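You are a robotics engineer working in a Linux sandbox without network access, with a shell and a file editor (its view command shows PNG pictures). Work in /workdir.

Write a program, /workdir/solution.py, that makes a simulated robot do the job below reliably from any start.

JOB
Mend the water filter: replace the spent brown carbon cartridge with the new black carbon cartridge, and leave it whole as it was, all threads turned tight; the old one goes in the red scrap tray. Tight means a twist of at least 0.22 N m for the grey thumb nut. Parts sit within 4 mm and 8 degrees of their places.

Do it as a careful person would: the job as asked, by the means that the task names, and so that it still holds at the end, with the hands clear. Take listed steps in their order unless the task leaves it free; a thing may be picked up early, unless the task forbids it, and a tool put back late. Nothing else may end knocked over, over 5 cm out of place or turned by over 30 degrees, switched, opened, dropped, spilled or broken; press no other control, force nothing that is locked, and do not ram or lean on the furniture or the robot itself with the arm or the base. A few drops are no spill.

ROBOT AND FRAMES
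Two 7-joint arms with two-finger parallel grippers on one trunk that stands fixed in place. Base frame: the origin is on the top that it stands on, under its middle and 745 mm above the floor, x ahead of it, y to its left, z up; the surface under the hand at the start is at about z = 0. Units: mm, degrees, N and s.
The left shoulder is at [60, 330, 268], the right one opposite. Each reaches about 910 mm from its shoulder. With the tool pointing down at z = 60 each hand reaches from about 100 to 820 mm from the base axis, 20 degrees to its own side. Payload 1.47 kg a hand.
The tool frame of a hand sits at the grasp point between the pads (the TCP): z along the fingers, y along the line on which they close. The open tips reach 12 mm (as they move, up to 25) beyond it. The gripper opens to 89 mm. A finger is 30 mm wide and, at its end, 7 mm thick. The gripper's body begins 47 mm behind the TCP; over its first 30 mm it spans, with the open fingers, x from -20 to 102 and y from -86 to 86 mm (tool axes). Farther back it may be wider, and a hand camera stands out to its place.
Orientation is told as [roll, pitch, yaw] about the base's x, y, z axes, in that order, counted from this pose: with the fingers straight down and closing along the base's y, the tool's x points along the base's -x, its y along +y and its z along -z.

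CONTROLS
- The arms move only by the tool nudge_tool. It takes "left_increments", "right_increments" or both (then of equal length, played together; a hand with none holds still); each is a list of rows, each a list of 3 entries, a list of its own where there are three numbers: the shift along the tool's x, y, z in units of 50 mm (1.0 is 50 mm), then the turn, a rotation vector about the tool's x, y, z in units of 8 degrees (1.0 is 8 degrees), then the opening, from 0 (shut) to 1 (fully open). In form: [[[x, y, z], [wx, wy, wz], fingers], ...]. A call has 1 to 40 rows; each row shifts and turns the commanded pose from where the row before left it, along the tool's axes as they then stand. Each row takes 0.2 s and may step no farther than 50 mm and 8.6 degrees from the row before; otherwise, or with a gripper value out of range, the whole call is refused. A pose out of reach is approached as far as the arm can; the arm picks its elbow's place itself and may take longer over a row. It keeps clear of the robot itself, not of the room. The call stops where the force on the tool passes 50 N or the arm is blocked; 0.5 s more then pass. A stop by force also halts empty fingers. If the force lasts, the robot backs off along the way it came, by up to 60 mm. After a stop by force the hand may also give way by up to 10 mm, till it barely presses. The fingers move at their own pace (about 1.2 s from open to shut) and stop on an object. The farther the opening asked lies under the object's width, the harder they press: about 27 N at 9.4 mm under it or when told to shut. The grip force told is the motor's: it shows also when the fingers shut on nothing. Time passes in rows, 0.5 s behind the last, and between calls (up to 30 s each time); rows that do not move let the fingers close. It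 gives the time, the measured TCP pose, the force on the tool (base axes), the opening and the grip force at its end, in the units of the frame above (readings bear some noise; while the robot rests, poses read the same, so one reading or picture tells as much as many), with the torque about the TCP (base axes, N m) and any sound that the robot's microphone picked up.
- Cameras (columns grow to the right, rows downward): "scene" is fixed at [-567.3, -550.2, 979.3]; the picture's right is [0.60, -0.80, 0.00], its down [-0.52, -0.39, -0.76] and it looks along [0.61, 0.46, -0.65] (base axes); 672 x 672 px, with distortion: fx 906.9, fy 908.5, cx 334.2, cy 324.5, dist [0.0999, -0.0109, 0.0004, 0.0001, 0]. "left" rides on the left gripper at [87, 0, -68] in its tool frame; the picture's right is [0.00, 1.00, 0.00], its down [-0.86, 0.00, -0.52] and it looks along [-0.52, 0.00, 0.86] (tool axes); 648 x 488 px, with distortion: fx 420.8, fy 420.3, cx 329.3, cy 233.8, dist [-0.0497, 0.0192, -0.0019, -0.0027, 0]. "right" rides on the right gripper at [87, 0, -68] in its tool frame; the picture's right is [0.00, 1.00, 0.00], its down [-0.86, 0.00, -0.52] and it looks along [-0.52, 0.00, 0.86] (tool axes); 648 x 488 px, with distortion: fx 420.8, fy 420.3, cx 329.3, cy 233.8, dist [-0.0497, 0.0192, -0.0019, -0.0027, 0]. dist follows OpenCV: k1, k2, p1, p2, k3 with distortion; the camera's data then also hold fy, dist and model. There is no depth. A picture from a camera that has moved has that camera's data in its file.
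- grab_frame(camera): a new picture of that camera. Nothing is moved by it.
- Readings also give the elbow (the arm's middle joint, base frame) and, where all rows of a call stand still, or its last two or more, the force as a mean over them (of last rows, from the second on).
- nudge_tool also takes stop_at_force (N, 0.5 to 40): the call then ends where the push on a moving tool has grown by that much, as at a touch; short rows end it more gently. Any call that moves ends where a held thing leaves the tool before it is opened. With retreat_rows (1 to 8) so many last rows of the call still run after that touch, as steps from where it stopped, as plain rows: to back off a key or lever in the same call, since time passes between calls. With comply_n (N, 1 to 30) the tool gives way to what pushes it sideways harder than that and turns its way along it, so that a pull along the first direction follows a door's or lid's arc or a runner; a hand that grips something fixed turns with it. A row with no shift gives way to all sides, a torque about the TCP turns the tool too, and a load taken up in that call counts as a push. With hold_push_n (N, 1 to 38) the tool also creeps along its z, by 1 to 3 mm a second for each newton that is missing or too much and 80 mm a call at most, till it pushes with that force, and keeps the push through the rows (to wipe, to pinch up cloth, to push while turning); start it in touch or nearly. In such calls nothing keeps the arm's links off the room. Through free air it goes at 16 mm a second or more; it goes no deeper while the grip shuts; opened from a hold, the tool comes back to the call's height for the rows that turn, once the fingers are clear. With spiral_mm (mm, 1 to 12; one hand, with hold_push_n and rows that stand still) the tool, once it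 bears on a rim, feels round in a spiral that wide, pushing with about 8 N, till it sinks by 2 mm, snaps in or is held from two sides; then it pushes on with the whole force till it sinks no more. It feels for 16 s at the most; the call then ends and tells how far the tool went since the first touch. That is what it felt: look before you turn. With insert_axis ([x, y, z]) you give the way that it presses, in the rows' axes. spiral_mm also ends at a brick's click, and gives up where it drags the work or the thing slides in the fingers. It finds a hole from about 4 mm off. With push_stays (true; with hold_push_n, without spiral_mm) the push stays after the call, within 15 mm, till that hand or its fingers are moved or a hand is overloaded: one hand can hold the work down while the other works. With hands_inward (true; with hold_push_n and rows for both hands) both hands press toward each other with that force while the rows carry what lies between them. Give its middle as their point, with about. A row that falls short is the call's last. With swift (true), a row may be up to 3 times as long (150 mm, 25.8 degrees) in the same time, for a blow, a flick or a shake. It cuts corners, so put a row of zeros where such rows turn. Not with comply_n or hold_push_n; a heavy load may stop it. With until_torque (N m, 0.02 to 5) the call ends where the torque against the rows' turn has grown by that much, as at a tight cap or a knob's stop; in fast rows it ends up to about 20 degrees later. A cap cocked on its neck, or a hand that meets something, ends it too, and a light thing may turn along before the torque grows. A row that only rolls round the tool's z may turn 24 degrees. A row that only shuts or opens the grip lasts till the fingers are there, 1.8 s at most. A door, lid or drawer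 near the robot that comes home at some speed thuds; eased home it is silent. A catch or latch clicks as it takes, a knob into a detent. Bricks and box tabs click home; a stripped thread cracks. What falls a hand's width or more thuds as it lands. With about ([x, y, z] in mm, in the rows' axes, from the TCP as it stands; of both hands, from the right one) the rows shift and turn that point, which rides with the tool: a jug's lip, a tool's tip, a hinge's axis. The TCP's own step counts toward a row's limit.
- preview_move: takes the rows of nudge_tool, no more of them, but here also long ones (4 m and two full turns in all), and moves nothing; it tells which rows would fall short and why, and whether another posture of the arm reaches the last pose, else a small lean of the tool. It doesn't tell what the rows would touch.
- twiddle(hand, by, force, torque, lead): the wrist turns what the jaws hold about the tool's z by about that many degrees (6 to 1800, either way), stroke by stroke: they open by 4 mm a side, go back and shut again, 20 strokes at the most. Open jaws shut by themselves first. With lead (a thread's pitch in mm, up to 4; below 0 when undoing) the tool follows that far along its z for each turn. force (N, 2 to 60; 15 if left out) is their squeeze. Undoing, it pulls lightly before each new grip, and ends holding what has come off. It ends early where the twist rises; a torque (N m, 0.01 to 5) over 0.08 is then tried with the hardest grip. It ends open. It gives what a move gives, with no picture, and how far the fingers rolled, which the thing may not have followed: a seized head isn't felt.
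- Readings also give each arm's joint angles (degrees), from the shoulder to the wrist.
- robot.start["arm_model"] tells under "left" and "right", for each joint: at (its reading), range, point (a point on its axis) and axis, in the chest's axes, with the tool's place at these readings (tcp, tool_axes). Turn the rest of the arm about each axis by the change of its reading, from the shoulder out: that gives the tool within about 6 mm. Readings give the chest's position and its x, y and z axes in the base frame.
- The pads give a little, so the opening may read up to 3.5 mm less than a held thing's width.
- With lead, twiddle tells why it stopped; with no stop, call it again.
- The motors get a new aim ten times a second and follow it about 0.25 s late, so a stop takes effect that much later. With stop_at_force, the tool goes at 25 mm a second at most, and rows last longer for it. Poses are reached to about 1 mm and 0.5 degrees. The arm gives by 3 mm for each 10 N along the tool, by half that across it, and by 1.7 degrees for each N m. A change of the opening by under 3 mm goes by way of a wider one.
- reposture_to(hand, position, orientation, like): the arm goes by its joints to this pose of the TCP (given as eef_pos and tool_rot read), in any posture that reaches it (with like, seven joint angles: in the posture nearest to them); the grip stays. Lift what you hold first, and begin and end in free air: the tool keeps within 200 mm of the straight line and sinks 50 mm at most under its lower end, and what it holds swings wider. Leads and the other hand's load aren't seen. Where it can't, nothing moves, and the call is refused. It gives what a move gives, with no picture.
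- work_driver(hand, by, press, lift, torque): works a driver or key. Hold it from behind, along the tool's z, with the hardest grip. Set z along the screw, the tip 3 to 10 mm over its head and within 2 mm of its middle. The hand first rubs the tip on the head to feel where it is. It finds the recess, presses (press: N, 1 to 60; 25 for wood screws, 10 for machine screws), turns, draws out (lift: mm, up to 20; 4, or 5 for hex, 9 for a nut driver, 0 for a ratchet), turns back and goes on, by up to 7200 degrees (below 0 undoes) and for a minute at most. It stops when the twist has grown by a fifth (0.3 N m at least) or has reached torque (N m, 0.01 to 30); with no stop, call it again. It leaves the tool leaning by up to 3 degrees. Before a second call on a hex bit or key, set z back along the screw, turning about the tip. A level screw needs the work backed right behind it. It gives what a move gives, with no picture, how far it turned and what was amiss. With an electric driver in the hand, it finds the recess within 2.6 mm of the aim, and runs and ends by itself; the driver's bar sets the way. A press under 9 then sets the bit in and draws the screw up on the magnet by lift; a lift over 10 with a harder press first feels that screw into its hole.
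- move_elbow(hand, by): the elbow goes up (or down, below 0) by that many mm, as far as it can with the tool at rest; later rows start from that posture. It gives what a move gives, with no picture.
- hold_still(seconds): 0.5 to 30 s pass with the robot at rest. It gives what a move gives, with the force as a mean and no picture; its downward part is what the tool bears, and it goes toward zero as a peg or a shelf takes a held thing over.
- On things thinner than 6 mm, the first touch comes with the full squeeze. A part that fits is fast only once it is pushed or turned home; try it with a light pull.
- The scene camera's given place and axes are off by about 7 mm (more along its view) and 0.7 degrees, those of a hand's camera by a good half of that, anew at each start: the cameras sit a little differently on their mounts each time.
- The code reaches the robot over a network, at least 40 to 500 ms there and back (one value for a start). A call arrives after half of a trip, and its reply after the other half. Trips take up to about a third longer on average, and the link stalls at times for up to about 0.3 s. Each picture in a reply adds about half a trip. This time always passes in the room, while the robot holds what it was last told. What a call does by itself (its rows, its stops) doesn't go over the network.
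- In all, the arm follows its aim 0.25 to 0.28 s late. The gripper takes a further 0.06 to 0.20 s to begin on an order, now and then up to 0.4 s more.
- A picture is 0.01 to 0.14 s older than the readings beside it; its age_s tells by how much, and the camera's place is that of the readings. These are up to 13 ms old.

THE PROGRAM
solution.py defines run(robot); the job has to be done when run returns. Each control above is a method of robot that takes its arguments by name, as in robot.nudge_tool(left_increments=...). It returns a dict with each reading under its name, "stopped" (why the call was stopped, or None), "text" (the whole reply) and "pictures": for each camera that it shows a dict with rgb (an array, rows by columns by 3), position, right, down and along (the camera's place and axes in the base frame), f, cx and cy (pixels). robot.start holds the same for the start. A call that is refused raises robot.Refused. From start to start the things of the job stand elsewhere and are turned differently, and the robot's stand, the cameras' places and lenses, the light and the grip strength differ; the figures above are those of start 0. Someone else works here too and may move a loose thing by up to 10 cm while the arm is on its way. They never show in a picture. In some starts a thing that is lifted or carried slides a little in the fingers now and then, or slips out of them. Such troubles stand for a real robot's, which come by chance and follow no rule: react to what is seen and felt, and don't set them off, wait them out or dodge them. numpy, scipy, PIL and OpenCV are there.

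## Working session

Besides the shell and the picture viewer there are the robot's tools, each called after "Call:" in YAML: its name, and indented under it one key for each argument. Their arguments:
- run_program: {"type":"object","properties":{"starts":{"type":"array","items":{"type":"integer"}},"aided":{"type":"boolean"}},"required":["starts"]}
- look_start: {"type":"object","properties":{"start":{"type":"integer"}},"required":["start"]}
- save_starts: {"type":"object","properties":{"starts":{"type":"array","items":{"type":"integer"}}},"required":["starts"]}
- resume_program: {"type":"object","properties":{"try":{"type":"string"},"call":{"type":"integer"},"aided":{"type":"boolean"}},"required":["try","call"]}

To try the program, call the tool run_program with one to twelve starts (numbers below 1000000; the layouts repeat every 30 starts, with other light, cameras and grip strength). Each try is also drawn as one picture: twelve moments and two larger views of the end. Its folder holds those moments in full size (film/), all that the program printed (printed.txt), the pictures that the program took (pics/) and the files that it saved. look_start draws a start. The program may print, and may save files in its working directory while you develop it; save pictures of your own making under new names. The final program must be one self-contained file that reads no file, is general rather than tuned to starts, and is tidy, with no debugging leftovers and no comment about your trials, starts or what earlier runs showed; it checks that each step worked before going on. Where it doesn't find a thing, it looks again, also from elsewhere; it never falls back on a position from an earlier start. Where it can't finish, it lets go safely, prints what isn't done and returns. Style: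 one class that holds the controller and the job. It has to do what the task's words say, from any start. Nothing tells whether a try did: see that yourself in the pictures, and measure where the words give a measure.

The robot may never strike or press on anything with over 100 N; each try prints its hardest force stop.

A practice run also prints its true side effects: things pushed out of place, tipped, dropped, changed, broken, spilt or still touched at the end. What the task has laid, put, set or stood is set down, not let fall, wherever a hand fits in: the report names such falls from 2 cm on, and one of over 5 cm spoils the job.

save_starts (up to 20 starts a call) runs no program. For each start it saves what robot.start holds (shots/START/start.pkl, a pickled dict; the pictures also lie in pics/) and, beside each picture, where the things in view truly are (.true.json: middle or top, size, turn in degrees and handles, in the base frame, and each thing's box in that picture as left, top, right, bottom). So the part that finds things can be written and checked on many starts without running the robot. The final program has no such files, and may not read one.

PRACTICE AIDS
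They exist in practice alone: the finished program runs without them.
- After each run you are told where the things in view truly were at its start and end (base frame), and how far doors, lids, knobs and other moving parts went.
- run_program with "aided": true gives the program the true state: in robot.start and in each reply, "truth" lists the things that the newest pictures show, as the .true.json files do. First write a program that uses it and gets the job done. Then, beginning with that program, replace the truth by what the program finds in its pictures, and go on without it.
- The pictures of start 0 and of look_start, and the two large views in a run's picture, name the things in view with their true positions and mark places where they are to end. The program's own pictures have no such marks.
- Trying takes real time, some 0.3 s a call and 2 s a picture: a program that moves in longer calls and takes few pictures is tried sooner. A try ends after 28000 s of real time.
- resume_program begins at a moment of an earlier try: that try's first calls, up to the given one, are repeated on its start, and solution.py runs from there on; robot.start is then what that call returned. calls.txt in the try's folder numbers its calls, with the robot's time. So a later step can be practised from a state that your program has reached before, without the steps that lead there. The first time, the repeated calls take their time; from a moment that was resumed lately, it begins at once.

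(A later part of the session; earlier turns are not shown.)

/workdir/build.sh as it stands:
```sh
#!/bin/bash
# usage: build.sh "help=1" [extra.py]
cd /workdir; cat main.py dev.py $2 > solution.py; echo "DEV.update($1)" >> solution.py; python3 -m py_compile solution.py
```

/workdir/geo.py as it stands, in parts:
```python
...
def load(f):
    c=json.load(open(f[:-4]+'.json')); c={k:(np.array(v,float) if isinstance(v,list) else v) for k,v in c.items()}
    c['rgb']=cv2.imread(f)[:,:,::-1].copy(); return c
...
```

```bash
cd /workdir && cat t25.py | head -40; python3 - <<'E'
import pickle
a=pickle.load(open('park_main.pkl','rb')); b=pickle.load(open('park_main_v7.pkl','rb'))
print(type(a))
try:
    for k in a: print(k, a[k])
except Exception as e: print(e)
E
```

```text
# where the parts get parked, for the states of many layouts
import pickle,sys,glob,numpy as np,importlib
from types import SimpleNamespace
M=importlib.import_module(sys.argv[1]); 
R=SimpleNamespace(start={'right_eef_pos':[300,0,300],'right_tool_rot':[0,0,0],'right_gripper_width':89})
seen={}
for f in sorted(glob.glob('runs/0[1-4]*/state0.pkl')):
    seen[int(f.split('start')[1].split('/')[0])%30]=f
out={}
for k,f in sorted(seen.items()):
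    st=pickle.load(open(f,'rb')); s=M.FilterRepair(R); s.__dict__.update(st); s.fallen={}
    s.seats={n:p.seat for n,p in M.PARTS.items()}
    line=[]
    for name in M.COVERS:
        s.stack.remove(name); pl=s.parking_places(name)
        s.lying[name]=pl[0]; line.append('%s(%d,%d|%d)'%(name[:3],*pl[0][:2],np.linalg.norm(pl[0][:2]-M.SHOULDER)))
    print(k,f.split('/')[1],'new',s.lying['new'][:2].round().astype(int),' '.join(line),flush=True)
    out[k]={q:getattr(s,q) for q in ('lying','axis','ground','spout','tray')}
pickle.dump(out,open('park_%s.pkl'%sys.argv[1],'wb'))
<class 'dict'>
0 {'lying': {'new': array([ 101.50165644, -219.8091993 ,    0.        ]), 'cap': array([136., 120.,   0.]), 'nut': array([248.,  56.,   0.]), 'housing': array([ 392., -296.,    0.]), 'pleated': array([280., -56.,   0.]), 'spacer': array([ 72., 168.,   0.])}, 'axis': array([146.2272499 ,  -8.17208327,   0.        ]), 'ground': array([[270., 270., 270., ..., 270., 270., 270.],
       [270., 270., 270., ..., 270., 270., 270.],
       [270., 270., 270., ..., 270., 270., 270.],
       ...,
       [270., 270., 270., ..., 270., 270., 270.],
       [270., 270., 270., ..., 270., 270., 270.],
       [270., 270., 270., ..., 270., 270., 270.]],
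      shape=(210, 350), dtype=float32), 'spout': np.float64(-54.0), 'tray': array([260., 188.,   4.])}
1 {'lying': {'new': array([ 232.13663146, -241.88681483,    4.        ]), 'cap': array([264.,  72.,   0.]), 'nut': array([104., 104.,   0.]), 'housing': array([ 376., -312.,    0.]), 'pleated': array([  88., -104.,    0.]), 'spacer': array([184.,  72.,   0.])}, 'axis': array([205.28055007, -39.91654374,   0.        ]), 'ground': array([[270., 270., 270., ..., 270., 270., 270.],
       [270., 270., 270., ..., 270., 270., 270.],
       [270., 270., 270., ..., 270., 270., 270.],
       ...,
       [270., 270., 270., ..., 270., 270., 270.],
       [270., 270., 270., ..., 270., 270., 270.],
       [270., 270., 270., ..., 270., 270., 270.]],
      shape=(210, 350), dtype=float32), 'spout': np.float64(-24.0), 'tray': array([260., 188.,   4.])}
2 {'lying': {'new': array([ 283.35752608, -328.86395149,    4.        ]), 'cap': array([232.,  24.,   0.]), 'nut': array([152.,  72.,   0.]), 'housing': array([312., -40.,   0.]), 'pleated': array([ 72., 152.,   0.]), 'spacer': array([ 392., -440.,    0.])}, 'axis': array([180.13694117, -86.70812996,   0.        ]), 'ground': array([[270., 270., 270., ..., 270., 270., 270.],
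       [270., 270., 270., ..., 270., 270., 270.],
       [270., 270., 270., ..., 270., 270., 270.],
       ...,
       [270., 270., 270., ..., 270., 270., 270.],
       [270., 270., 270., ..., 270., 270., 270.],
       [270., 270., 270., ..., 270., 270., 270.]],
      shape=(210, 350), dtype=float32), 'spout': np.float64(-15.0), 'tray': array([264., 188.,   4.])}
3 {'lying': {'new': array([ 98.93654165, -97.25643949,   0.        ]), 'cap': array([ 88., 136.,   0.]), 'nut': array([ 280., -104.,    0.]), 'housing': array([296.,   8.,   0.]), 'pleated': array([ 392., -216.,    0.]), 'spacer': array([ 280., -360.,    0.])}, 'axis': array([179.34053939,  55.74249824,   0.        ]), 'ground': array([[270., 270., 270., ..., 270., 270., 270.],
       [270., 270., 270., ..., 270., 270., 270.],
       [270., 270., 270., ..., 270., 270., 270.],
       ...,
       [270., 270., 270., ..., 270., 270., 270.],
       [270., 270., 270., ..., 270., 270., 270.],
       [270., 270., 270., ..., 270., 270., 270.]],
      shape=(210, 350), dtype=float32), 'spout': np.float64(-54.0), 'tray': array([260., 240.,   4.])}
4 {'lying': {'new': array([ 163.07901998, -239.42160535,    0.        ]), 'cap': array([168.,  88.,   0.]), 'nut': array([ 88., 120.,   0.]), 'housing': array([  88., -104.,    0.]), 'pleated': array([ 392., -296.,    0.]), 'spacer': array([ 296., -408.,    0.])}, 'axis': array([208.68240554, -31.27061362,   0.        ]), 'ground': array([[270., 270., 270., ..., 270., 270., 270.],
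       [270., 270., 270., ..., 270., 270., 270.],
       [270., 270., 270., ..., 270., 270., 270.],
       ...,
       [270., 270., 270., ..., 270., 270., 270.],
       [270., 270., 270., ..., 270., 270., 270.],
       [270., 270., 270., ..., 270., 270., 270.]],
      shape=(210, 350), dtype=float32), 'spout': np.float64(-3.0), 'tray': array([264.69873047, 175.6673584 ,   4.        ])}
5 {'lying': {'new': array([ 282.96291986, -291.85752455,    4.        ]), 'cap': array([264., 104.,   0.]), 'nut': array([ 88., 120.,   0.]), 'housing': array([ 232., -104.,    0.]), 'pleated': array([312.,  24.,   0.]), 'spacer': array([ 408., -376.,    0.])}, 'axis': array([165.95409457,  21.78313945,   0.        ]), 'ground': array([[270., 270., 270., ..., 270., 270., 270.],
       [270., 270., 270., ..., 270., 270., 270.],
       [270., 270., 270., ..., 270., 270., 270.],
       ...,
       [270., 270., 270., ..., 270., 270., 270.],
       [270., 270., 270., ..., 270., 270., 270.],
       [270., 270., 270., ..., 270., 270., 270.]],
      shape=(210, 350), dtype=float32), 'spout': np.float64(-102.0), 'tray': array([274.06398773, 238.35198975,   4.        ])}
6 {'lying': {'new': array([ 205.1803039 , -310.58877622,    4.        ]), 'cap': array([312., -24.,   0.]), 'nut': array([216.,   8.,   0.]), 'housing': array([120.,  88.,   0.]), 'pleated': array([ 376., -392.,    0.]), 'spacer': array([ 104., -152.,    0.])}, 'axis': array([ 228.07417636, -115.8604328 ,    0.        ]), 'ground': array([[270., 270., 270., ..., 270., 270., 270.],
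       [270., 270., 270., ..., 270., 270., 270.],
       [270., 270., 270., ..., 270., 270., 270.],
       ...,
       [270., 270., 270., ..., 270., 270., 270.],
       [270., 270., 270., ..., 270., 270., 270.],
       [270., 270., 270., ..., 270., 270., 270.]],
      shape=(210, 350), dtype=float32), 'spout': np.float64(-51.0), 'tray': array([264.56175995, 149.10107422,   4.        ])}
7 {'lying': {'new': array([ 166.36195834, -193.4510215 ,    0.        ]), 'cap': array([168.,  56.,   0.]), 'nut': array([296.,   8.,   0.]), 'housing': array([328., -88.,   0.]), 'pleated': array([ 72., 120.,   0.]), 'spacer': array([ 344., -376.,    0.])}, 'axis': array([183.27627332, -64.26376323,   0.        ]), 'ground': array([[270., 270., 270., ..., 270., 270., 270.],
       [270., 270., 270., ..., 270., 270., 270.],
       [270., 270., 270., ..., 270., 270., 270.],
       ...,
       [270., 270., 270., ..., 270., 270., 270.],
       [270., 270., 270., ..., 270., 270., 270.],
       [270., 270., 270., ..., 270., 270., 270.]],
      shape=(210, 350), dtype=float32), 'spout': np.float64(-39.0), 'tray': array([263.66162872, 155.29241943,   4.        ])}
8 {'lying': {'new': array([ 297.91137482, -237.78100024,    4.        ]), 'cap': array([152., 120.,   0.]), 'nut': array([ 72., 136.,   0.]), 'housing': array([  72., -104.,    0.]), 'pleated': array([280., -88.,   0.]), 'spacer': array([ 392., -328.,    0.])}, 'axis': array([185.33276883,   3.59557709,   0.        ]), 'ground': array([[270., 270., 270., ..., 270., 270., 270.],
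       [270., 270., 270., ..., 270., 270., 270.],
       [270., 270., 270., ..., 270., 270., 270.],
       ...,
       [270., 270., 270., ..., 270., 270., 270.],
       [270., 270., 270., ..., 270., 270., 270.],
       [270., 270., 270., ..., 270., 270., 270.]],
      shape=(210, 350), dtype=float32), 'spout': np.float64(-6.0), 'tray': array([261.98019409, 220.19799805,   4.        ])}
9 {'lying': {'new': array([209.93031562, -77.73332634,   0.        ]), 'cap': array([ 72., 168.,   0.]), 'nut': array([ 344., -232.,    0.]), 'housing': array([  72., -104.,    0.]), 'pleated': array([ 312., -312.,    0.]), 'spacer': array([ 424., -200.,    0.])}, 'axis': array([181.40335408,  71.31713378,   0.        ]), 'ground': array([[270., 270., 270., ..., 270., 270., 270.],
       [270., 270., 270., ..., 270., 270., 270.],
       [270., 270., 270., ..., 270., 270., 270.],
       ...,
       [270., 270., 270., ..., 270., 270., 270.],
       [270., 270., 270., ..., 270., 270., 270.],
       [270., 270., 270., ..., 270., 270., 270.]],
      shape=(210, 350), dtype=float32), 'spout': np.float64(-51.0), 'tray': array([228.86489868, 283.18919373,   4.        ])}
10 {'lying': {'new': array([ 163.59388224, -137.02815722,    0.        ]), 'cap': array([200., 136.,   0.]), 'nut': array([264.,  72.,   0.]), 'housing': array([ 88., 168.,   0.]), 'pleated': array([312., -24.,   0.]), 'spacer': array([ 296., -312.,    0.])}, 'axis': array([130.25649313,  35.07915794,   0.        ]), 'ground': array([[270., 270., 270., ..., 270., 270., 270.],
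       [270., 270., 270., ..., 270., 270., 270.],
       [270., 270., 270., ..., 270., 270., 270.],
       ...,
       [270., 270., 270., ..., 270., 270., 270.],
       [270., 270., 270., ..., 270., 270., 270.],
       [270., 270., 270., ..., 270., 270., 270.]],
      shape=(210, 350), dtype=float32), 'spout': np.float64(-30.0), 'tray': array([269.91149902, 281.32751465,   4.        ])}
11 {'lying': {'new': array([ 200.98299765, -285.3111165 ,    4.        ]), 'cap': array([200., -24.,   0.]), 'nut': array([ 280., -104.,    0.]), 'housing': array([280.,   8.,   0.]), 'pleated': array([136.,  72.,   0.]), 'spacer': array([ 344., -408.,    0.])}, 'axis': array([ 129.39085996, -126.36557074,    0.        ]), 'ground': array([[270., 270., 270., ..., 270., 270., 270.],
       [270., 270., 270., ..., 270., 270., 270.],
       [270., 270., 270., ..., 270., 270., 270.],
       ...,
       [270., 270., 270., ..., 270., 270., 270.],
       [270., 270., 270., ..., 270., 270., 270.],
       [270., 270., 270., ..., 270., 270., 270.]],
      shape=(210, 350), dtype=float32), 'spout': np.float64(-21.0), 'tray': array([262.64641571, 150.28179932,   4.        ])}
12 {'lying': {'new': array([  33.22523238, -159.86557193,    0.        ]), 'cap': array([264.,  88.,   0.]), 'nut': array([168., 104.,   0.]), 'housing': array([ 72., 104.,   0.]), 'pleated': array([ 360., -232.,    0.]), 'spacer': array([ 360., -360.,    0.])}, 'axis': array([204.95781052, -17.45270331,   0.        ]), 'ground': array([[270., 270., 270., ..., 270., 270., 270.],
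       [270., 270., 270., ..., 270., 270., 270.],
       [270., 270., 270., ..., 270., 270., 270.],
       ...,
       [270., 270., 270., ..., 270., 270., 270.],
       [270., 270., 270., ..., 270., 270., 270.],
       [270., 270., 270., ..., 270., 270., 270.]],
      shape=(210, 350), dtype=float32), 'spout': np.float64(-60.0), 'tray': array([262., 232.,   4.])}
13 {'lying': {'new': array([  25.2774827, -197.2362393,    0.       ]), 'cap': array([ 344., -168.,    0.]), 'nut': array([ 72., 136.,   0.]), 'housing': array([296., -24.,   0.]), 'pleated': array([ 328., -264.,    0.]), 'spacer': array([ 440., -360.,    0.])}, 'axis': array([165.92864399,  60.43595503,   0.        ]), 'ground': array([[270., 270., 270., ..., 270., 270., 270.],
       [270., 270., 270., ..., 270., 270., 270.],
       [270., 270., 270., ..., 270., 270., 270.],
       ...,
       [270., 270., 270., ..., 270., 270., 270.],
       [270., 270., 270., ..., 270., 270., 270.],
       [270., 270., 270., ..., 270., 270., 270.]],
      shape=(210, 350), dtype=float32), 'spout': np.float64(-72.0), 'tray': array([213.24325562, 260.54052734,   4.        ])}
14 {'lying': {'new': array([  79.72560904, -226.90106847,    0.        ]), 'cap': array([152., 136.,   0.]), 'nut': array([ 264., -120.,    0.]), 'housing': array([ 72., 104.,   0.]), 'pleated': array([ 424., -248.,    0.]), 'spacer': array([ 312., -392.,    0.])}, 'axis': array([193.54683151,  13.45750488,   0.        ]), 'ground': array([[270., 270., 270., ..., 270., 270., 270.],
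       [270., 270., 270., ..., 270., 270., 270.],
       [270., 270., 270., ..., 270., 270., 270.],
       ...,
       [270., 270., 270., ..., 270., 270., 270.],
       [270., 270., 270., ..., 270., 270., 270.],
       [270., 270., 270., ..., 270., 270., 270.]],
      shape=(210, 350), dtype=float32), 'spout': np.float64(-99.0), 'tray': array([265.98773193, 205.77844238,   4.        ])}
15 {'lying': {'new': array([ 258.1408342 , -309.61516671,    4.        ]), 'cap': array([152.,  88.,   0.]), 'nut': array([ 88., 136.,   0.]), 'housing': array([  72., -104.,    0.]), 'pleated': array([280.,  40.,   0.]), 'spacer': array([ 440., -248.,    0.])}, 'axis': array([208.31915407, -55.93694939,   0.        ]), 'ground': array([[270., 270., 270., ..., 270., 270., 270.],
       [270., 270., 270., ..., 270., 270., 270.],
       [270., 270., 270., ..., 270., 270., 270.],
       ...,
       [270., 270., 270., ..., 270., 270., 270.],
       [270., 270., 270., ..., 270., 270., 270.],
       [270., 270., 270., ..., 270., 270., 270.]],
      shape=(210, 350), dtype=float32), 'spout': np.float64(-72.0), 'tray': array([265.1411438 , 156.83526611,   4.        ])}
16 {'lying': {'new': array([ 109.96089297, -174.37425079,    0.        ]), 'cap': array([280.,  40.,   0.]), 'nut': array([168.,  72.,   0.]), 'housing': array([ 72., 136.,   0.]), 'pleated': array([ 296., -360.,    0.]), 'spacer': array([ 440., -376.,    0.])}, 'axis': array([198.55326639, -48.04488592,   0.        ]), 'ground': array([[270., 270., 270., ..., 270., 270., 270.],
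       [270., 270., 270., ..., 270., 270., 270.],
       [270., 270., 270., ..., 270., 270., 270.],
       ...,
       [270., 270., 270., ..., 270., 270., 270.],
       [270., 270., 270., ..., 270., 270., 270.],
       [270., 270., 270., ..., 270., 270., 270.]],
      shape=(210, 350), dtype=float32), 'spout': np.float64(-30.0), 'tray': array([264., 224.,   4.])}
17 {'lying': {'new': array([  48.65236992, -216.54330742,    0.        ]), 'cap': array([216.,  72.,   0.]), 'nut': array([104., 104.,   0.]), 'housing': array([ 360., -280.,    0.]), 'pleated': array([ 248., -136.,    0.]), 'spacer': array([ 72., 184.,   0.])}, 'axis': array([159.98550703, -43.36636221,   0.        ]), 'ground': array([[270., 270., 270., ..., 270., 270., 270.],
       [270., 270., 270., ..., 270., 270., 270.],
       [270., 270., 270., ..., 270., 270., 270.],
       ...,
       [270., 270., 270., ..., 270., 270., 270.],
       [270., 270., 270., ..., 270., 270., 270.],
       [270., 270., 270., ..., 270., 270., 270.]],
      shape=(210, 350), dtype=float32), 'spout': np.float64(-6.0), 'tray': array([220., 226.,   4.])}
18 {'lying': {'new': array([  48.65894998, -196.41382121,    0.        ]), 'cap': array([136., 104.,   0.]), 'nut': array([ 72., 152.,   0.]), 'housing': array([ 376., -232.,    0.]), 'pleated': array([ 136., -120.,    0.]), 'spacer': array([200., 104.,   0.])}, 'axis': array([186.21732118, -12.62624764,   0.        ]), 'ground': array([[270., 270., 270., ..., 270., 270., 270.],
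       [270., 270., 270., ..., 270., 270., 270.],
       [270., 270., 270., ..., 270., 270., 270.],
       ...,
       [270., 270., 270., ..., 270., 270., 270.],
       [270., 270., 270., ..., 270., 270., 270.],
       [270., 270., 270., ..., 270., 270., 270.]],
      shape=(210, 350), dtype=float32), 'spout': np.float64(3.0), 'tray': array([212.49053955, 220.71704102,   4.        ])}
19 {'lying': {'new': array([ 121.08500885, -192.75802314,    0.        ]), 'cap': array([104., 104.,   0.]), 'nut': array([ 296., -104.,    0.]), 'housing': array([ 408., -296.,    0.]), 'pleated': array([296.,  56.,   0.]), 'spacer': array([ 264., -408.,    0.])}, 'axis': array([184.35852532,  -9.87941692,   0.        ]), 'ground': array([[270., 270., 270., ..., 270., 270., 270.],
       [270., 270., 270., ..., 270., 270., 270.],
       [270., 270., 270., ..., 270., 270., 270.],
       ...,
       [270., 270., 270., ..., 270., 270., 270.],
       [270., 270., 270., ..., 270., 270., 270.],
       [270., 270., 270., ..., 270., 270., 270.]],
      shape=(210, 350), dtype=float32), 'spout': np.float64(-69.0), 'tray': array([260., 188.,   4.])}
20 {'lying': {'new': array([ 282.69679768, -228.21685005,    4.        ]), 'cap': array([312.,  40.,   0.]), 'nut': array([136.,  88.,   0.]), 'housing': array([  88., -104.,    0.]), 'pleated': array([ 408., -344.,    0.]), 'spacer': array([264., 296.,   0.])}, 'axis': array([209.92878459, -31.38888218,   0.        ]), 'ground': array([[270., 270., 270., ..., 270., 270., 270.],
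       [270., 270., 270., ..., 270., 270., 270.],
       [270., 270., 270., ..., 270., 270., 270.],
       ...,
       [270., 270., 270., ..., 270., 270., 270.],
       [270., 270., 270., ..., 270., 270., 270.],
       [270., 270., 270., ..., 270., 270., 270.]],
      shape=(210, 350), dtype=float32), 'spout': np.float64(-51.0), 'tray': array([268., 168.,   4.])}
21 {'lying': {'new': array([ 207.00479724, -243.78871293,    4.        ]), 'cap': array([232.,  72.,   0.]), 'nut': array([152., 104.,   0.]), 'housing': array([ 72., 152.,   0.]), 'pleated': array([ 344., -328.,    0.]), 'spacer': array([312.,  40.,   0.])}, 'axis': array([184.72260899, -43.27630317,   0.        ]), 'ground': array([[270., 270., 270., ..., 270., 270., 270.],
       [270., 270., 270., ..., 270., 270., 270.],
       [270., 270., 270., ..., 270., 270., 270.],
       ...,
       [270., 270., 270., ..., 270., 270., 270.],
       [270., 270., 270., ..., 270., 270., 270.],
       [270., 270., 270., ..., 270., 270., 270.]],
      shape=(210, 350), dtype=float32), 'spout': np.float64(6.0), 'tray': array([260.        , 220.00012207,   4.        ])}
22 {'lying': {'new': array([ 120.7057054, -239.4732106,    0.       ]), 'cap': array([184.,  72.,   0.]), 'nut': array([280.,  40.,   0.]), 'housing': array([104., 104.,   0.]), 'pleated': array([ 360., -360.,    0.]), 'spacer': array([216., 120.,   0.])}, 'axis': array([183.91596021, -52.28861467,   0.        ]), 'ground': array([[270., 270., 270., ..., 270., 270., 270.],
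       [270., 270., 270., ..., 270., 270., 270.],
       [270., 270., 270., ..., 270., 270., 270.],
       ...,
       [270., 270., 270., ..., 270., 270., 270.],
       [270., 270., 270., ..., 270., 270., 270.],
       [270., 270., 270., ..., 270., 270., 270.]],
      shape=(210, 350), dtype=float32), 'spout': np.float64(3.0), 'tray': array([265.68279266, 242.60693359,   4.        ])}
23 {'lying': {'new': array([  22.64162605, -151.32237694,    0.        ]), 'cap': array([104., 120.,   0.]), 'nut': array([136., 184.,   0.]), 'housing': array([ 424., -216.,    0.]), 'pleated': array([ 296., -312.,    0.]), 'spacer': array([104., -88.,   0.])}, 'axis': array([204.75445553,  34.95408349,   0.        ]), 'ground': array([[270., 270., 270., ..., 270., 270., 270.],
       [270., 270., 270., ..., 270., 270., 270.],
       [270., 270., 270., ..., 270., 270., 270.],
       ...,
       [270., 270., 270., ..., 270., 270., 270.],
       [270., 270., 270., ..., 270., 270., 270.],
       [270., 270., 270., ..., 270., 270., 270.]],
      shape=(210, 350), dtype=float32), 'spout': np.float64(-3.0), 'tray': array([262.2231369 , 232.96960449,   4.        ])}
24 {'lying': {'new': array([  28.17283339, -142.03692883,    0.        ]), 'cap': array([200.,  -8.,   0.]), 'nut': array([184.,  56.,   0.]), 'housing': array([ 376., -344.,    0.]), 'pleated': array([264.,  40.,   0.]), 'spacer': array([ 216., -440.,    0.])}, 'axis': array([ 200.07234034, -138.74928342,    0.        ]), 'ground': array([[270., 270., 270., ..., 270., 270., 270.],
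       [270., 270., 270., ..., 270., 270., 270.],
       [270., 270., 270., ..., 270., 270., 270.],
       ...,
       [270., 270., 270., ..., 270., 270., 270.],
       [270., 270., 270., ..., 270., 270., 270.],
       [270., 270., 270., ..., 270., 270., 270.]],
      shape=(210, 350), dtype=float32), 'spout': np.float64(-39.0), 'tray': array([221.45135498, 177.7699585 ,   4.        ])}
25 {'lying': {'new': array([ 196.77303307, -196.30592688,    0.        ]), 'cap': array([152., -88.,   0.]), 'nut': array([200., -40.,   0.]), 'housing': array([ 72., 104.,   0.]), 'pleated': array([ 328., -408.,    0.]), 'spacer': array([136.,  -8.,   0.])}, 'axis': array([  21.26134635, -159.80834268,    0.        ]), 'ground': array([[270., 270., 270., ..., 270., 270., 270.],
       [270., 270., 270., ..., 270., 270., 270.],
       [270., 270., 270., ..., 270., 270., 270.],
       ...,
       [270., 270., 270., ..., 270., 270., 270.],
       [270., 270., 270., ..., 270., 270., 270.],
       [270., 270., 270., ..., 270., 270., 270.]],
      shape=(210, 350), dtype=float32), 'spout': np.float64(-54.0), 'tray': array([218.09729004, 102.61621094,   4.        ])}
26 {'lying': {'new': array([  27.90869307, -198.37893115,    0.        ]), 'cap': array([104., 152.,   0.]), 'nut': array([ 360., -184.,    0.]), 'housing': array([ 344., -296.,    0.]), 'pleated': array([200., 136.,   0.]), 'spacer': array([ 456., -152.,    0.])}, 'axis': array([167.5794834 ,  25.97112818,   0.        ]), 'ground': array([[270., 270., 270., ..., 270., 270., 270.],
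       [270., 270., 270., ..., 270., 270., 270.],
       [270., 270., 270., ..., 270., 270., 270.],
       ...,
       [270., 270., 270., ..., 270., 270., 270.],
       [270., 270., 270., ..., 270., 270., 270.],
       [270., 270., 270., ..., 270., 270., 270.]],
      shape=(210, 350), dtype=float32), 'spout': np.float64(15.0), 'tray': array([212., 240.,   4.])}
27 {'lying': {'new': array([ 288.81999624, -205.76148402,    4.        ]), 'cap': array([264.,  88.,   0.]), 'nut': array([168.,  88.,   0.]), 'housing': array([  72., -104.,    0.]), 'pleated': array([ 72., 120.,   0.]), 'spacer': array([ 312., -360.,    0.])}, 'axis': array([219.37486557, -24.30461597,   0.        ]), 'ground': array([[270., 270., 270., ..., 270., 270., 270.],
       [270., 270., 270., ..., 270., 270., 270.],
       [270., 270., 270., ..., 270., 270., 270.],
       ...,
       [270., 270., 270., ..., 270., 270., 270.],
       [270., 270., 270., ..., 270., 270., 270.],
       [270., 270., 270., ..., 270., 270., 270.]],
      shape=(210, 350), dtype=float32), 'spout': np.float64(0.0), 'tray': array([262.27697754, 237.784729  ,   4.        ])}
28 {'lying': {'new': array([ 213.2934684 , -218.84609735,    4.        ]), 'cap': array([216.,  72.,   0.]), 'nut': array([312.,  56.,   0.]), 'housing': array([136., 104.,   0.]), 'pleated': array([ 344., -296.,    0.]), 'spacer': array([  88., -168.,    0.])}, 'axis': array([182.8319266 , -45.82642841,   0.        ]), 'ground': array([[270., 270., 270., ..., 270., 270., 270.],
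       [270., 270., 270., ..., 270., 270., 270.],
       [270., 270., 270., ..., 270., 270., 270.],
       ...,
       [270., 270., 270., ..., 270., 270., 270.],
       [270., 270., 270., ..., 270., 270., 270.],
       [270., 270., 270., ..., 270., 270., 270.]],
      shape=(210, 350), dtype=float32), 'spout': np.float64(12.0), 'tray': array([269.40539551, 220.43243408,   4.        ])}
29 {'lying': {'new': array([ 129.0663481 , -217.11063675,    0.        ]), 'cap': array([248.,  24.,   0.]), 'nut': array([136.,  72.,   0.]), 'housing': array([ 408., -376.,    0.]), 'pleated': array([280., 280.,   0.]), 'spacer': array([ 72., 136.,   0.])}, 'axis': array([186.99426655, -85.60078868,   0.        ]), 'ground': array([[270., 270., 270., ..., 270., 270., 270.],
       [270., 270., 270., ..., 270., 270., 270.],
       [270., 270., 270., ..., 270., 270., 270.],
       ...,
       [270., 270., 270., ..., 270., 270., 270.],
       [270., 270., 270., ..., 270., 270., 270.],
       [270., 270., 270., ..., 270., 270., 270.]],
      shape=(210, 350), dtype=float32), 'spout': np.float64(-9.0), 'tray': array([260., 140.,   4.])}
```

```bash
cd /workdir && ./build.sh ""
```

```text
(no output)
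```

Call:
run_program:
  starts: [163,176,159,170,179,175,165,166,174,178,156,164]
  aided: true

```text
start 163: the program ran to its end; ended at 754 s after 453 calls; force stops 0; side effects: none; picture: runs/045_start163/film.png
truly, at the start (base frame, mm): water filter base middle [175.0, 54.0, 91.0], turned -125.0 degrees; blue mineral cartridge middle [166.0, 60.0, 47.0], turned -125.0 degrees; new black carbon cartridge middle [25.0, -198.0, 15.0], turned 137.0 degrees; orange spacer disc middle [166.0, 60.0, 98.0], turned -125.0 degrees; white pleated cartridge middle [166.0, 60.0, 119.0], turned -125.0 degrees; clear filter housing middle [166.0, 60.0, 94.0], turned -125.0 degrees; grey thumb nut middle [166.0, 60.0, 163.0], turned -125.0 degrees; yellow end cap middle [166.0, 60.0, 180.0], turned -125.0 degrees; spent brown carbon cartridge middle [166.0, 60.0, 77.0], turned -125.0 degrees; purifier scrap top [213.0, 261.0, 4.0], turned -81.0 degrees; water filter leaflet middle [438.0, 119.0, 133.0], turned -84.0 degrees
truly, at the end (base frame, mm): water filter base middle [175.0, 54.0, 91.0], turned -124.0 degrees; blue mineral cartridge middle [166.0, 60.0, 47.0], turned -124.0 degrees; new black carbon cartridge middle [165.0, 60.0, 77.0], turned 141.0 degrees; orange spacer disc middle [166.0, 61.0, 98.0], turned -114.0 degrees; white pleated cartridge middle [165.0, 61.0, 119.0], turned -125.0 degrees; clear filter housing middle [166.0, 60.0, 94.0], turned -122.0 degrees; grey thumb nut middle [166.0, 60.0, 163.0], turned -136.0 degrees; yellow end cap middle [166.0, 60.0, 180.0], turned -123.0 degrees; spent brown carbon cartridge middle [213.0, 262.0, 19.0], turned 107.0 degrees; water filter leaflet middle [438.0, 119.0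, 133.0], turned -84.0 degrees; red scrap tray middle [213.0, 261.0, 6.0], turned -81.0 degrees; green tray middle [224.0, -144.0, 6.0], turned -97.0 degrees
The filter is mended.

start 176: the program ran to its end; ended at 752 s after 451 calls; force stops 0; side effects: none; picture: runs/045_start176/film.png
truly, at the start (base frame, mm): water filter base middle [174.0, 35.0, 91.0], turned -39.0 degrees; blue mineral cartridge middle [167.0, 26.0, 47.0], turned -39.0 degrees; new black carbon cartridge middle [27.0, -199.0, 15.0], turned -83.0 degrees; orange spacer disc middle [167.0, 26.0, 98.0], turned -39.0 degrees; white pleated cartridge middle [167.0, 26.0, 119.0], turned -39.0 degrees; clear filter housing middle [167.0, 26.0, 94.0], turned -39.0 degrees; grey thumb nut middle [167.0, 26.0, 163.0], turned -39.0 degrees; yellow end cap middle [167.0, 26.0, 180.0], turned -39.0 degrees; spent brown carbon cartridge middle [167.0, 26.0, 77.0], turned -39.0 degrees; water filter leaflet middle [412.0, 127.0, 133.0], turned -85.0 degrees; red scrap tray middle [211.0, 240.0, 6.0], turned -90.0 degrees
truly, at the end (base frame, mm): water filter base middle [176.0, 35.0, 91.0], turned -40.0 degrees; blue mineral cartridge middle [169.0, 26.0, 47.0], turned -40.0 degrees; new black carbon cartridge middle [169.0, 26.0, 77.0], turned 137.0 degrees; orange spacer disc middle [169.0, 27.0, 98.0], turned -80.0 degrees; white pleated cartridge middle [168.0, 27.0, 119.0], turned -38.0 degrees; clear filter housing middle [168.0, 27.0, 94.0], turned -39.0 degrees; grey thumb nut middle [169.0, 26.0, 163.0], turned -52.0 degrees; yellow end cap middle [169.0, 26.0, 180.0], turned -39.0 degrees; water filter leaflet middle [412.0, 127.0, 133.0], turned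 -85.0 degrees; red scrap tray middle [211.0, 240.0, 6.0], turned -90.0 degrees; green tray middle [220.0, -194.0, 6.0], turned -96.0 degrees
The filter is mended.

start 159: the program ran to its end; ended at 753 s after 451 calls; force stops 0; side effects: none; picture: runs/045_start159/film.png
truly, at the start (base frame, mm): water filter base middle [192.0, 68.0, 91.0], turned -108.0 degrees; blue mineral cartridge middle [181.0, 72.0, 47.0], turned -108.0 degrees; new black carbon cartridge middle [210.0, -76.0, 15.0], turned -54.0 degrees; orange spacer disc middle [181.0, 72.0, 98.0], turned -108.0 degrees; white pleated cartridge middle [181.0, 72.0, 119.0], turned -108.0 degrees; clear filter housing middle [181.0, 72.0, 94.0], turned -108.0 degrees; grey thumb nut middle [181.0, 72.0, 163.0], turned -108.0 degrees; yellow end cap middle [181.0, 72.0, 180.0], turned -108.0 degrees; spent brown carbon cartridge middle [181.0, 72.0, 77.0], turned -108.0 degrees; water filter leaflet middle [442.0, 80.0, 133.0], turned -96.0 degrees; red scrap tray middle [230.0, 283.0, 6.0], turned -100.0 degrees
truly, at the end (base frame, mm): water filter base middle [193.0, 68.0, 91.0], turned -108.0 degrees; blue mineral cartridge middle [182.0, 72.0, 47.0], turned -108.0 degrees; new black carbon cartridge middle [182.0, 72.0, 77.0], turned 159.0 degrees; orange spacer disc middle [182.0, 72.0, 98.0], turned -111.0 degrees; white pleated cartridge middle [183.0, 72.0, 119.0], turned -113.0 degrees; clear filter housing middle [181.0, 72.0, 94.0], turned -108.0 degrees; grey thumb nut middle [182.0, 72.0, 163.0], turned -114.0 degrees; yellow end cap middle [182.0, 72.0, 180.0], turned -108.0 degrees; spent brown carbon cartridge middle [227.0, 284.0, 19.0],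 turned 63.0 degrees; water filter leaflet middle [442.0, 80.0, 133.0], turned -96.0 degrees; red scrap tray middle [230.0, 283.0, 6.0], turned -100.0 degrees; green tray middle [175.0, -215.0, 6.0], turned -84.0 degrees
the orange spacer slipped out of the fingers
The filter is mended.

start 170: the program ran to its end; ended at 695 s after 466 calls; force stops 0; side effects: none; picture: runs/045_start170/film.png
truly, at the start (base frame, mm): water filter base middle [221.0, -34.0, 91.0], turned -104.0 degrees; blue mineral cartridge middle [210.0, -31.0, 47.0], turned -104.0 degrees; new black carbon cartridge middle [283.0, -229.0, 19.0], turned 99.0 degrees; orange spacer disc middle [210.0, -31.0, 98.0], turned -104.0 degrees; white pleated cartridge middle [210.0, -31.0, 119.0], turned -104.0 degrees; clear filter housing middle [210.0, -31.0, 94.0], turned -104.0 degrees; grey thumb nut middle [210.0, -31.0, 163.0], turned -104.0 degrees; yellow end cap middle [210.0, -31.0, 180.0], turned -104.0 degrees; spent brown carbon cartridge middle [210.0, -31.0, 77.0], turned -104.0 degrees; purifier scrap top [270.0, 169.0, 4.0], turned -91.0 degrees; water filter leaflet middle [492.0, -5.0, 133.0], turned -98.0 degrees; red scrap tray middle [270.0, 169.0, 6.0], turned -91.0 degrees; green tray middle [262.0, -236.0, 6.0], turned -93.0 degrees
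truly, at the end (base frame, mm): water filter base middle [220.0, -37.0, 91.0], turned -108.0 degrees; blue mineral cartridge middle [209.0, -34.0, 47.0], turned -108.0 degrees; new black carbon cartridge middle [209.0, -35.0, 77.0], turned -137.0 degrees; orange spacer disc middle [209.0, -34.0, 98.0], turned -109.0 degrees; white pleated cartridge middle [209.0, -34.0, 119.0], turned -109.0 degrees; clear filter housing middle [209.0, -35.0, 94.0], turned -108.0 degrees; grey thumb nut middle [209.0, -34.0, 163.0], turned 101.0 degrees; yellow end cap middle [209.0, -34.0, 180.0], turned -103.0 degrees; spent brown carbon cartridge middle [272.0, 170.0, 19.0], turned -40.0 degrees; purifier scrap top [270.0, 169.0, 4.0], turned -91.0 degrees; water filter leaflet middle [492.0, -5.0, 133.0], turned -98.0 degrees; green tray middle [262.0, -236.0, 6.0], turned -93.0 degrees; red scrap tray middle [270.0, 169.0, 6.0], turned -91.0 degrees
The filter is mended.

start 179: the program ran to its end; ended at 632 s after 429 calls; force stops 0; side effects: none; picture: runs/045_start179/film.png
truly, at the start (base frame, mm): water filter base middle [197.0, -81.0, 91.0], turned -64.0 degrees; blue mineral cartridge middle [187.0, -86.0, 47.0], turned -64.0 degrees; new black carbon cartridge middle [128.0, -217.0, 15.0], turned 4.0 degrees; orange spacer disc middle [187.0, -86.0, 98.0], turned -64.0 degrees; white pleated cartridge middle [187.0, -86.0, 119.0], turned -64.0 degrees; clear filter housing middle [187.0, -86.0, 94.0], turned -64.0 degrees; grey thumb nut middle [187.0, -86.0, 163.0], turned -64.0 degrees; yellow end cap middle [187.0, -86.0, 180.0], turned -64.0 degrees; spent brown carbon cartridge middle [187.0, -86.0, 77.0], turned -64.0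 degrees; purifier scrap top [261.0, 140.0, 4.0], turned -90.0 degrees; water filter leaflet middle [455.0, -63.0, 133.0], turned -88.0 degrees; red scrap tray middle [261.0, 140.0, 6.0], turned -90.0 degrees
truly, at the end (base frame, mm): water filter base middle [197.0, -81.0, 91.0], turned -64.0 degrees; blue mineral cartridge middle [187.0, -85.0, 47.0], turned -64.0 degrees; new black carbon cartridge middle [186.0, -85.0, 77.0], turned 168.0 degrees; orange spacer disc middle [186.0, -85.0, 98.0], turned -64.0 degrees; white pleated cartridge middle [188.0, -85.0, 119.0], turned -62.0 degrees; clear filter housing middle [187.0, -86.0, 94.0], turned -66.0 degrees; grey thumb nut middle [187.0, -86.0, 163.0], turned -83.0 degrees; yellow end cap middle [187.0, -86.0, 180.0], turned -65.0 degrees; spent brown carbon cartridge middle [260.0, 142.0, 19.0], turned 135.0 degrees; purifier scrap top [261.0, 140.0, 4.0], turned -90.0 degrees; water filter leaflet middle [455.0, -63.0, 133.0], turned -88.0 degrees; green tray middle [263.0, -306.0, 6.0], turned -90.0 degrees; red scrap tray middle [261.0, 140.0, 6.0], turned -90.0 degrees
The filter is mended.

start 175: the program ran to its end; ended at 829 s after 480 calls; force stops 0; side effects: none; picture: runs/045_start175/film.png
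truly, at the start (base frame, mm): water filter base middle [32.0, -163.0, 91.0], turned -110.0 degrees; blue mineral cartridge middle [21.0, -159.0, 47.0], turned -110.0 degrees; new black carbon cartridge middle [196.0, -195.0, 15.0], turned 115.0 degrees; orange spacer disc middle [21.0, -159.0, 98.0], turned -110.0 degrees; white pleated cartridge middle [21.0, -159.0, 119.0], turned -110.0 degrees; clear filter housing middle [21.0, -159.0, 94.0], turned -110.0 degrees; grey thumb nut middle [21.0, -159.0, 163.0], turned -110.0 degrees; yellow end cap middle [21.0, -159.0, 180.0], turned -110.0 degrees; spent brown carbon cartridge middle [21.0, -159.0, 77.0], turned -110.0 degrees; purifier scrap top [218.0, 103.0, 4.0], turned -99.0 degrees; water filter leaflet middle [428.0, -67.0, 133.0], turned -90.0 degrees; green tray middle [214.0, -311.0, 6.0], turned -94.0 degrees; red scrap tray middle [218.0, 103.0, 6.0], turned -99.0 degrees
truly, at the end (base frame, mm): water filter base middle [34.0, -164.0, 91.0], turned -112.0 degrees; blue mineral cartridge middle [24.0, -160.0, 47.0], turned -112.0 degrees; new black carbon cartridge middle [24.0, -159.0, 77.0], turned -139.0 degrees; orange spacer disc middle [23.0, -160.0, 98.0], turned -118.0 degrees; white pleated cartridge middle [24.0, -160.0, 119.0], turned -111.0 degrees; clear filter housing middle [24.0, -159.0, 94.0], turned -108.0 degrees; grey thumb nut middle [24.0, -160.0, 163.0], turned 21.0 degrees; yellow end cap middle [24.0, -160.0, 180.0], turned -54.0 degrees; spent brown carbon cartridge middle [217.0, 103.0, 19.0], turned 137.0 degrees; purifier scrap top [218.0, 103.0, 4.0], turned -99.0 degrees; green tray middle [214.0, -311.0, 6.0], turned -94.0 degrees; red scrap tray middle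 [218.0, 103.0, 6.0], turned -99.0 degrees; water filter leaflet middle [428.0, -67.0, 133.0], turned -90.0 degrees
the end cap slipped out of the fingers
The filter is mended.

start 165: the program ran to its end; ended at 653 s after 430 calls; force stops 0; side effects: none; picture: runs/045_start165/film.png
truly, at the start (base frame, mm): water filter base middle [217.0, -63.0, 91.0], turned -126.0 degrees; blue mineral cartridge middle [208.0, -56.0, 47.0], turned -126.0 degrees; new black carbon cartridge middle [257.0, -311.0, 19.0], turned 55.0 degrees; orange spacer disc middle [208.0, -56.0, 98.0], turned -126.0 degrees; white pleated cartridge middle [208.0, -56.0, 119.0], turned -126.0 degrees; clear filter housing middle [208.0, -56.0, 94.0], turned -126.0 degrees; grey thumb nut middle [208.0, -56.0, 163.0], turned -126.0 degrees; yellow end cap middle [208.0, -56.0, 180.0], turned -126.0 degrees; spent brown carbon cartridge middle [208.0, -56.0, 77.0], turned -126.0 degrees; purifier scrap top [265.0, 156.0, 4.0], turned -94.0 degrees; water filter leaflet middle [485.0, 29.0, 133.0], turned -100.0 degrees; green tray middle [257.0, -311.0, 6.0], turned -125.0 degrees; red scrap tray middle [265.0, 156.0, 6.0], turned -94.0 degrees
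truly, at the end (base frame, mm): water filter base middle [218.0, -63.0, 91.0], turned -127.0 degrees; blue mineral cartridge middle [209.0, -56.0, 47.0], turned -127.0 degrees; new black carbon cartridge middle [210.0, -56.0, 77.0], turned 140.0 degrees; orange spacer disc middle [210.0, -56.0, 98.0], turned -127.0 degrees; white pleated cartridge middle [209.0, -56.0, 119.0], turned -127.0 degrees; clear filter housing middle [209.0, -56.0, 94.0], turned -128.0 degrees; grey thumb nut middle [209.0, -56.0, 163.0], turned 130.0 degrees; yellow end cap middle [209.0, -56.0, 180.0], turned -129.0 degrees; spent brown carbon cartridge middle [264.0, 157.0, 19.0], turned -40.0 degrees; purifier scrap top [265.0, 156.0, 4.0], turned -94.0 degrees; water filter leaflet middle [485.0, 29.0, 133.0], turned -100.0 degrees; red scrap tray middle [265.0, 156.0, 6.0], turned -94.0 degrees; green tray middle [257.0, -311.0, 6.0], turned -125.0 degrees
The filter is mended.

start 166: the program ran to its end; ended at 613 s after 405 calls; force stops 0; side effects: none; picture: runs/045_start166/film.png
truly, at the start (base frame, mm): water filter base middle [210.0, -47.0, 91.0], turned -86.0 degrees; blue mineral cartridge middle [199.0, -48.0, 47.0], turned -86.0 degrees; new black carbon cartridge middle [110.0, -174.0, 15.0], turned -96.0 degrees; orange spacer disc middle [199.0, -48.0, 98.0], turned -86.0 degrees; white pleated cartridge middle [199.0, -48.0, 119.0], turned -86.0 degrees; clear filter housing middle [199.0, -48.0, 94.0], turned -86.0 degrees; grey thumb nut middle [199.0, -48.0, 163.0], turned -86.0 degrees; yellow end cap middle [199.0, -48.0, 180.0], turned -86.0 degrees; spent brown carbon cartridge middle [199.0, -48.0, 77.0], turned -86.0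 degrees; purifier scrap top [265.0, 222.0, 4.0], turned -91.0 degrees; water filter leaflet middle [475.0, 10.0, 133.0], turned -94.0 degrees; green tray middle [276.0, -230.0, 6.0], turned -96.0 degrees; red scrap tray middle [265.0, 222.0, 6.0], turned -91.0 degrees
truly, at the end (base frame, mm): water filter base middle [210.0, -47.0, 91.0], turned -86.0 degrees; blue mineral cartridge middle [198.0, -49.0, 47.0], turned -86.0 degrees; new black carbon cartridge middle [198.0, -48.0, 77.0], turned 25.0 degrees; orange spacer disc middle [198.0, -48.0, 98.0], turned -86.0 degrees; white pleated cartridge middle [199.0, -48.0, 119.0], turned 42.0 degrees; clear filter housing middle [198.0, -48.0, 94.0], turned -82.0 degrees; grey thumb nut middle [198.0, -48.0, 163.0], turned -87.0 degrees; yellow end cap middle [198.0, -48.0, 180.0], turned -85.0 degrees; spent brown carbon cartridge middle [263.0, 223.0, 19.0], turned 90.0 degrees; purifier scrap top [265.0, 222.0, 4.0], turned -91.0 degrees; green tray middle [276.0, -230.0, 6.0], turned -96.0 degrees; water filter leaflet middle [475.0, 10.0, 133.0], turned -94.0 degrees; red scrap tray middle [265.0, 222.0, 6.0], turned -91.0 degrees
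The filter is mended.

start 174: the program ran to its end; ended at 643 s after 435 calls; force stops 0; side effects: none; picture: runs/045_start174/film.png
truly, at the start (base frame, mm): water filter base middle [211.0, -140.0, 91.0], turned -95.0 degrees; blue mineral cartridge middle [200.0, -139.0, 47.0], turned -95.0 degrees; new black carbon cartridge middle [28.0, -143.0, 15.0], turned -17.0 degrees; orange spacer disc middle [200.0, -139.0, 98.0], turned -95.0 degrees; white pleated cartridge middle [200.0, -139.0, 119.0], turned -95.0 degrees; clear filter housing middle [200.0, -139.0, 94.0], turned -95.0 degrees; grey thumb nut middle [200.0, -139.0, 163.0], turned -95.0 degrees; yellow end cap middle [200.0, -139.0, 180.0], turned -95.0 degrees; spent brown carbon cartridge middle [200.0, -139.0, 77.0], turned -95.0 degrees; water filter leaflet middle [426.0, -27.0, 133.0], turned -85.0 degrees; green tray middle [213.0, -314.0, 6.0], turned -91.0 degrees
truly, at the end (base frame, mm): water filter base middle [213.0, -137.0, 91.0], turned -96.0 degrees; blue mineral cartridge middle [202.0, -136.0, 47.0], turned -96.0 degrees; new black carbon cartridge middle [201.0, -136.0, 77.0], turned -96.0 degrees; orange spacer disc middle [201.0, -136.0, 98.0], turned -85.0 degrees; white pleated cartridge middle [202.0, -135.0, 119.0], turned -95.0 degrees; clear filter housing middle [202.0, -136.0, 94.0], turned -95.0 degrees; grey thumb nut middle [202.0, -136.0, 163.0], turned -96.0 degrees; yellow end cap middle [202.0, -136.0, 180.0], turned -95.0 degrees; spent brown carbon cartridge middle [221.0, 179.0, 19.0], turned -53.0 degrees; purifier scrap top [222.0, 178.0, 4.0], turned -93.0 degrees; water filter leaflet middle [426.0, -27.0, 133.0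], turned -85.0 degrees; green tray middle [213.0, -314.0, 6.0], turned -91.0 degrees; red scrap tray middle [222.0, 178.0, 6.0], turned -93.0 degrees
The filter is mended.

start 178: the program ran to its end; ended at 657 s after 470 calls; force stops 0; side effects: none; picture: runs/045_start178/film.png
truly, at the start (base frame, mm): water filter base middle [191.0, -38.0, 91.0], turned -44.0 degrees; blue mineral cartridge middle [183.0, -46.0, 47.0], turned -44.0 degrees; orange spacer disc middle [183.0, -46.0, 98.0], turned -44.0 degrees; white pleated cartridge middle [183.0, -46.0, 119.0], turned -44.0 degrees; clear filter housing middle [183.0, -46.0, 94.0], turned -44.0 degrees; grey thumb nut middle [183.0, -46.0, 163.0], turned -44.0 degrees; yellow end cap middle [183.0, -46.0, 180.0], turned -44.0 degrees; spent brown carbon cartridge middle [183.0, -46.0, 77.0], turned -44.0 degrees; purifier scrap top [271.0, 220.0, 4.0], turned -99.0 degrees; water filter leaflet middle [496.0, -11.0, 133.0], turned -101.0 degrees
truly, at the end (base frame, mm): water filter base middle [191.0, -38.0, 91.0], turned -44.0 degrees; blue mineral cartridge middle [184.0, -46.0, 47.0], turned -44.0 degrees; new black carbon cartridge middle [184.0, -46.0, 77.0], turned -83.0 degrees; orange spacer disc middle [184.0, -46.0, 98.0], turned -45.0 degrees; white pleated cartridge middle [183.0, -46.0, 119.0], turned -44.0 degrees; clear filter housing middle [184.0, -46.0, 94.0], turned -43.0 degrees; grey thumb nut middle [183.0, -46.0, 163.0], turned -169.0 degrees; yellow end cap middle [183.0, -46.0, 180.0], turned -35.0 degrees; spent brown carbon cartridge middle [273.0, 218.0, 19.0], turned 79.0 degrees; purifier scrap top [271.0, 220.0, 4.0], turned -99.0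 degrees; green tray middle [216.0, -229.0, 6.0], turned -89.0 degrees; water filter leaflet middle [496.0, -11.0, 133.0], turned -101.0 degrees; red scrap tray middle [271.0, 220.0, 6.0], turned -99.0 degrees
The filter is mended.

start 156: the program ran to its end; ended at 620 s after 444 calls; force stops 0; side effects: none; picture: runs/045_start156/film.png
truly, at the start (base frame, mm): water filter base middle [239.0, -119.0, 91.0], turned -106.0 degrees; blue mineral cartridge middle [228.0, -116.0, 47.0], turned -106.0 degrees; new black carbon cartridge middle [205.0, -312.0, 19.0], turned 147.0 degrees; orange spacer disc middle [228.0, -116.0, 98.0], turned -106.0 degrees; white pleated cartridge middle [228.0, -116.0, 119.0], turned -106.0 degrees; clear filter housing middle [228.0, -116.0, 94.0], turned -106.0 degrees; grey thumb nut middle [228.0, -116.0, 163.0], turned -106.0 degrees; yellow end cap middle [228.0, -116.0, 180.0], turned -106.0 degrees; spent brown carbon cartridge middle [228.0, -116.0, 77.0], turned -106.0 degrees; purifier scrap top [265.0, 148.0, 4.0], turned -103.0 degrees; water filter leaflet middle [495.0, -86.0, 133.0], turned -99.0 degrees; green tray middle [238.0, -302.0, 6.0], turned -89.0 degrees; red scrap tray middle [265.0, 148.0, 6.0], turned -103.0 degrees
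truly, at the end (base frame, mm): water filter base middle [239.0, -119.0, 91.0], turned -106.0 degrees; blue mineral cartridge middle [228.0, -116.0, 47.0], turned -106.0 degrees; new black carbon cartridge middle [228.0, -115.0, 77.0], turned -99.0 degrees; orange spacer disc middle [227.0, -115.0, 98.0], turned -116.0 degrees; white pleated cartridge middle [228.0, -115.0, 119.0], turned -117.0 degrees; clear filter housing middle [227.0, -115.0, 94.0], turned -107.0 degrees; grey thumb nut middle [228.0, -116.0, 163.0], turned -122.0 degrees; yellow end cap middle [228.0, -116.0, 180.0], turned 135.0 degrees; spent brown carbon cartridge middle [265.0, 150.0, 19.0], turned 159.0 degrees; purifier scrap top [265.0, 148.0, 4.0], turned -103.0 degrees; green tray middle [238.0, -301.0, 6.0], turned -89.0 degrees; water filter leaflet middle [495.0, -86.0, 133.0], turned -99.0 degrees; red scrap tray middle [265.0, 148.0, 6.0], turned -103.0 degrees
The filter is mended.

start 164: the program ran to its end; ended at 659 s after 420 calls; force stops 0; side effects: none; picture: runs/045_start164/film.png
truly, at the start (base frame, mm): water filter base middle [199.0, 3.0, 91.0], turned -153.0 degrees; blue mineral cartridge middle [193.0, 13.0, 47.0], turned -153.0 degrees; new black carbon cartridge middle [78.0, -227.0, 15.0], turned -164.0 degrees; orange spacer disc middle [193.0, 13.0, 98.0], turned -153.0 degrees; white pleated cartridge middle [193.0, 13.0, 119.0], turned -153.0 degrees; clear filter housing middle [193.0, 13.0, 94.0], turned -153.0 degrees; grey thumb nut middle [193.0, 13.0, 163.0], turned -153.0 degrees; yellow end cap middle [193.0, 13.0, 180.0], turned -153.0 degrees; spent brown carbon cartridge middle [193.0, 13.0, 77.0], turned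 -153.0 degrees; purifier scrap top [266.0, 205.0, 4.0], turned -92.0 degrees; water filter leaflet middle [465.0, 68.0, 133.0], turned -89.0 degrees; red scrap tray middle [266.0, 205.0, 6.0], turned -92.0 degrees; green tray middle [281.0, -259.0, 6.0], turned -80.0 degrees
truly, at the end (base frame, mm): water filter base middle [199.0, 3.0, 91.0], turned -153.0 degrees; blue mineral cartridge middle [194.0, 13.0, 47.0], turned -153.0 degrees; new black carbon cartridge middle [193.0, 14.0, 77.0], turned -175.0 degrees; orange spacer disc middle [194.0, 13.0, 98.0], turned -156.0 degrees; white pleated cartridge middle [194.0, 14.0, 119.0], turned -154.0 degrees; clear filter housing middle [194.0, 14.0, 94.0], turned 157.0 degrees; grey thumb nut middle [194.0, 13.0, 163.0], turned -167.0 degrees; yellow end cap middle [194.0, 13.0, 180.0], turned -156.0 degrees; spent brown carbon cartridge middle [267.0, 203.0, 19.0], turned 67.0 degrees; purifier scrap top [266.0, 205.0, 4.0], turned -92.0 degrees; water filter leaflet middle [465.0, 68.0, 133.0], turned -89.0 degrees; red scrap tray middle [266.0, 205.0, 6.0], turned -92.0 degrees; green tray middle [281.0, -259.0, 6.0], turned -80.0 degrees
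The filter is mended.
```

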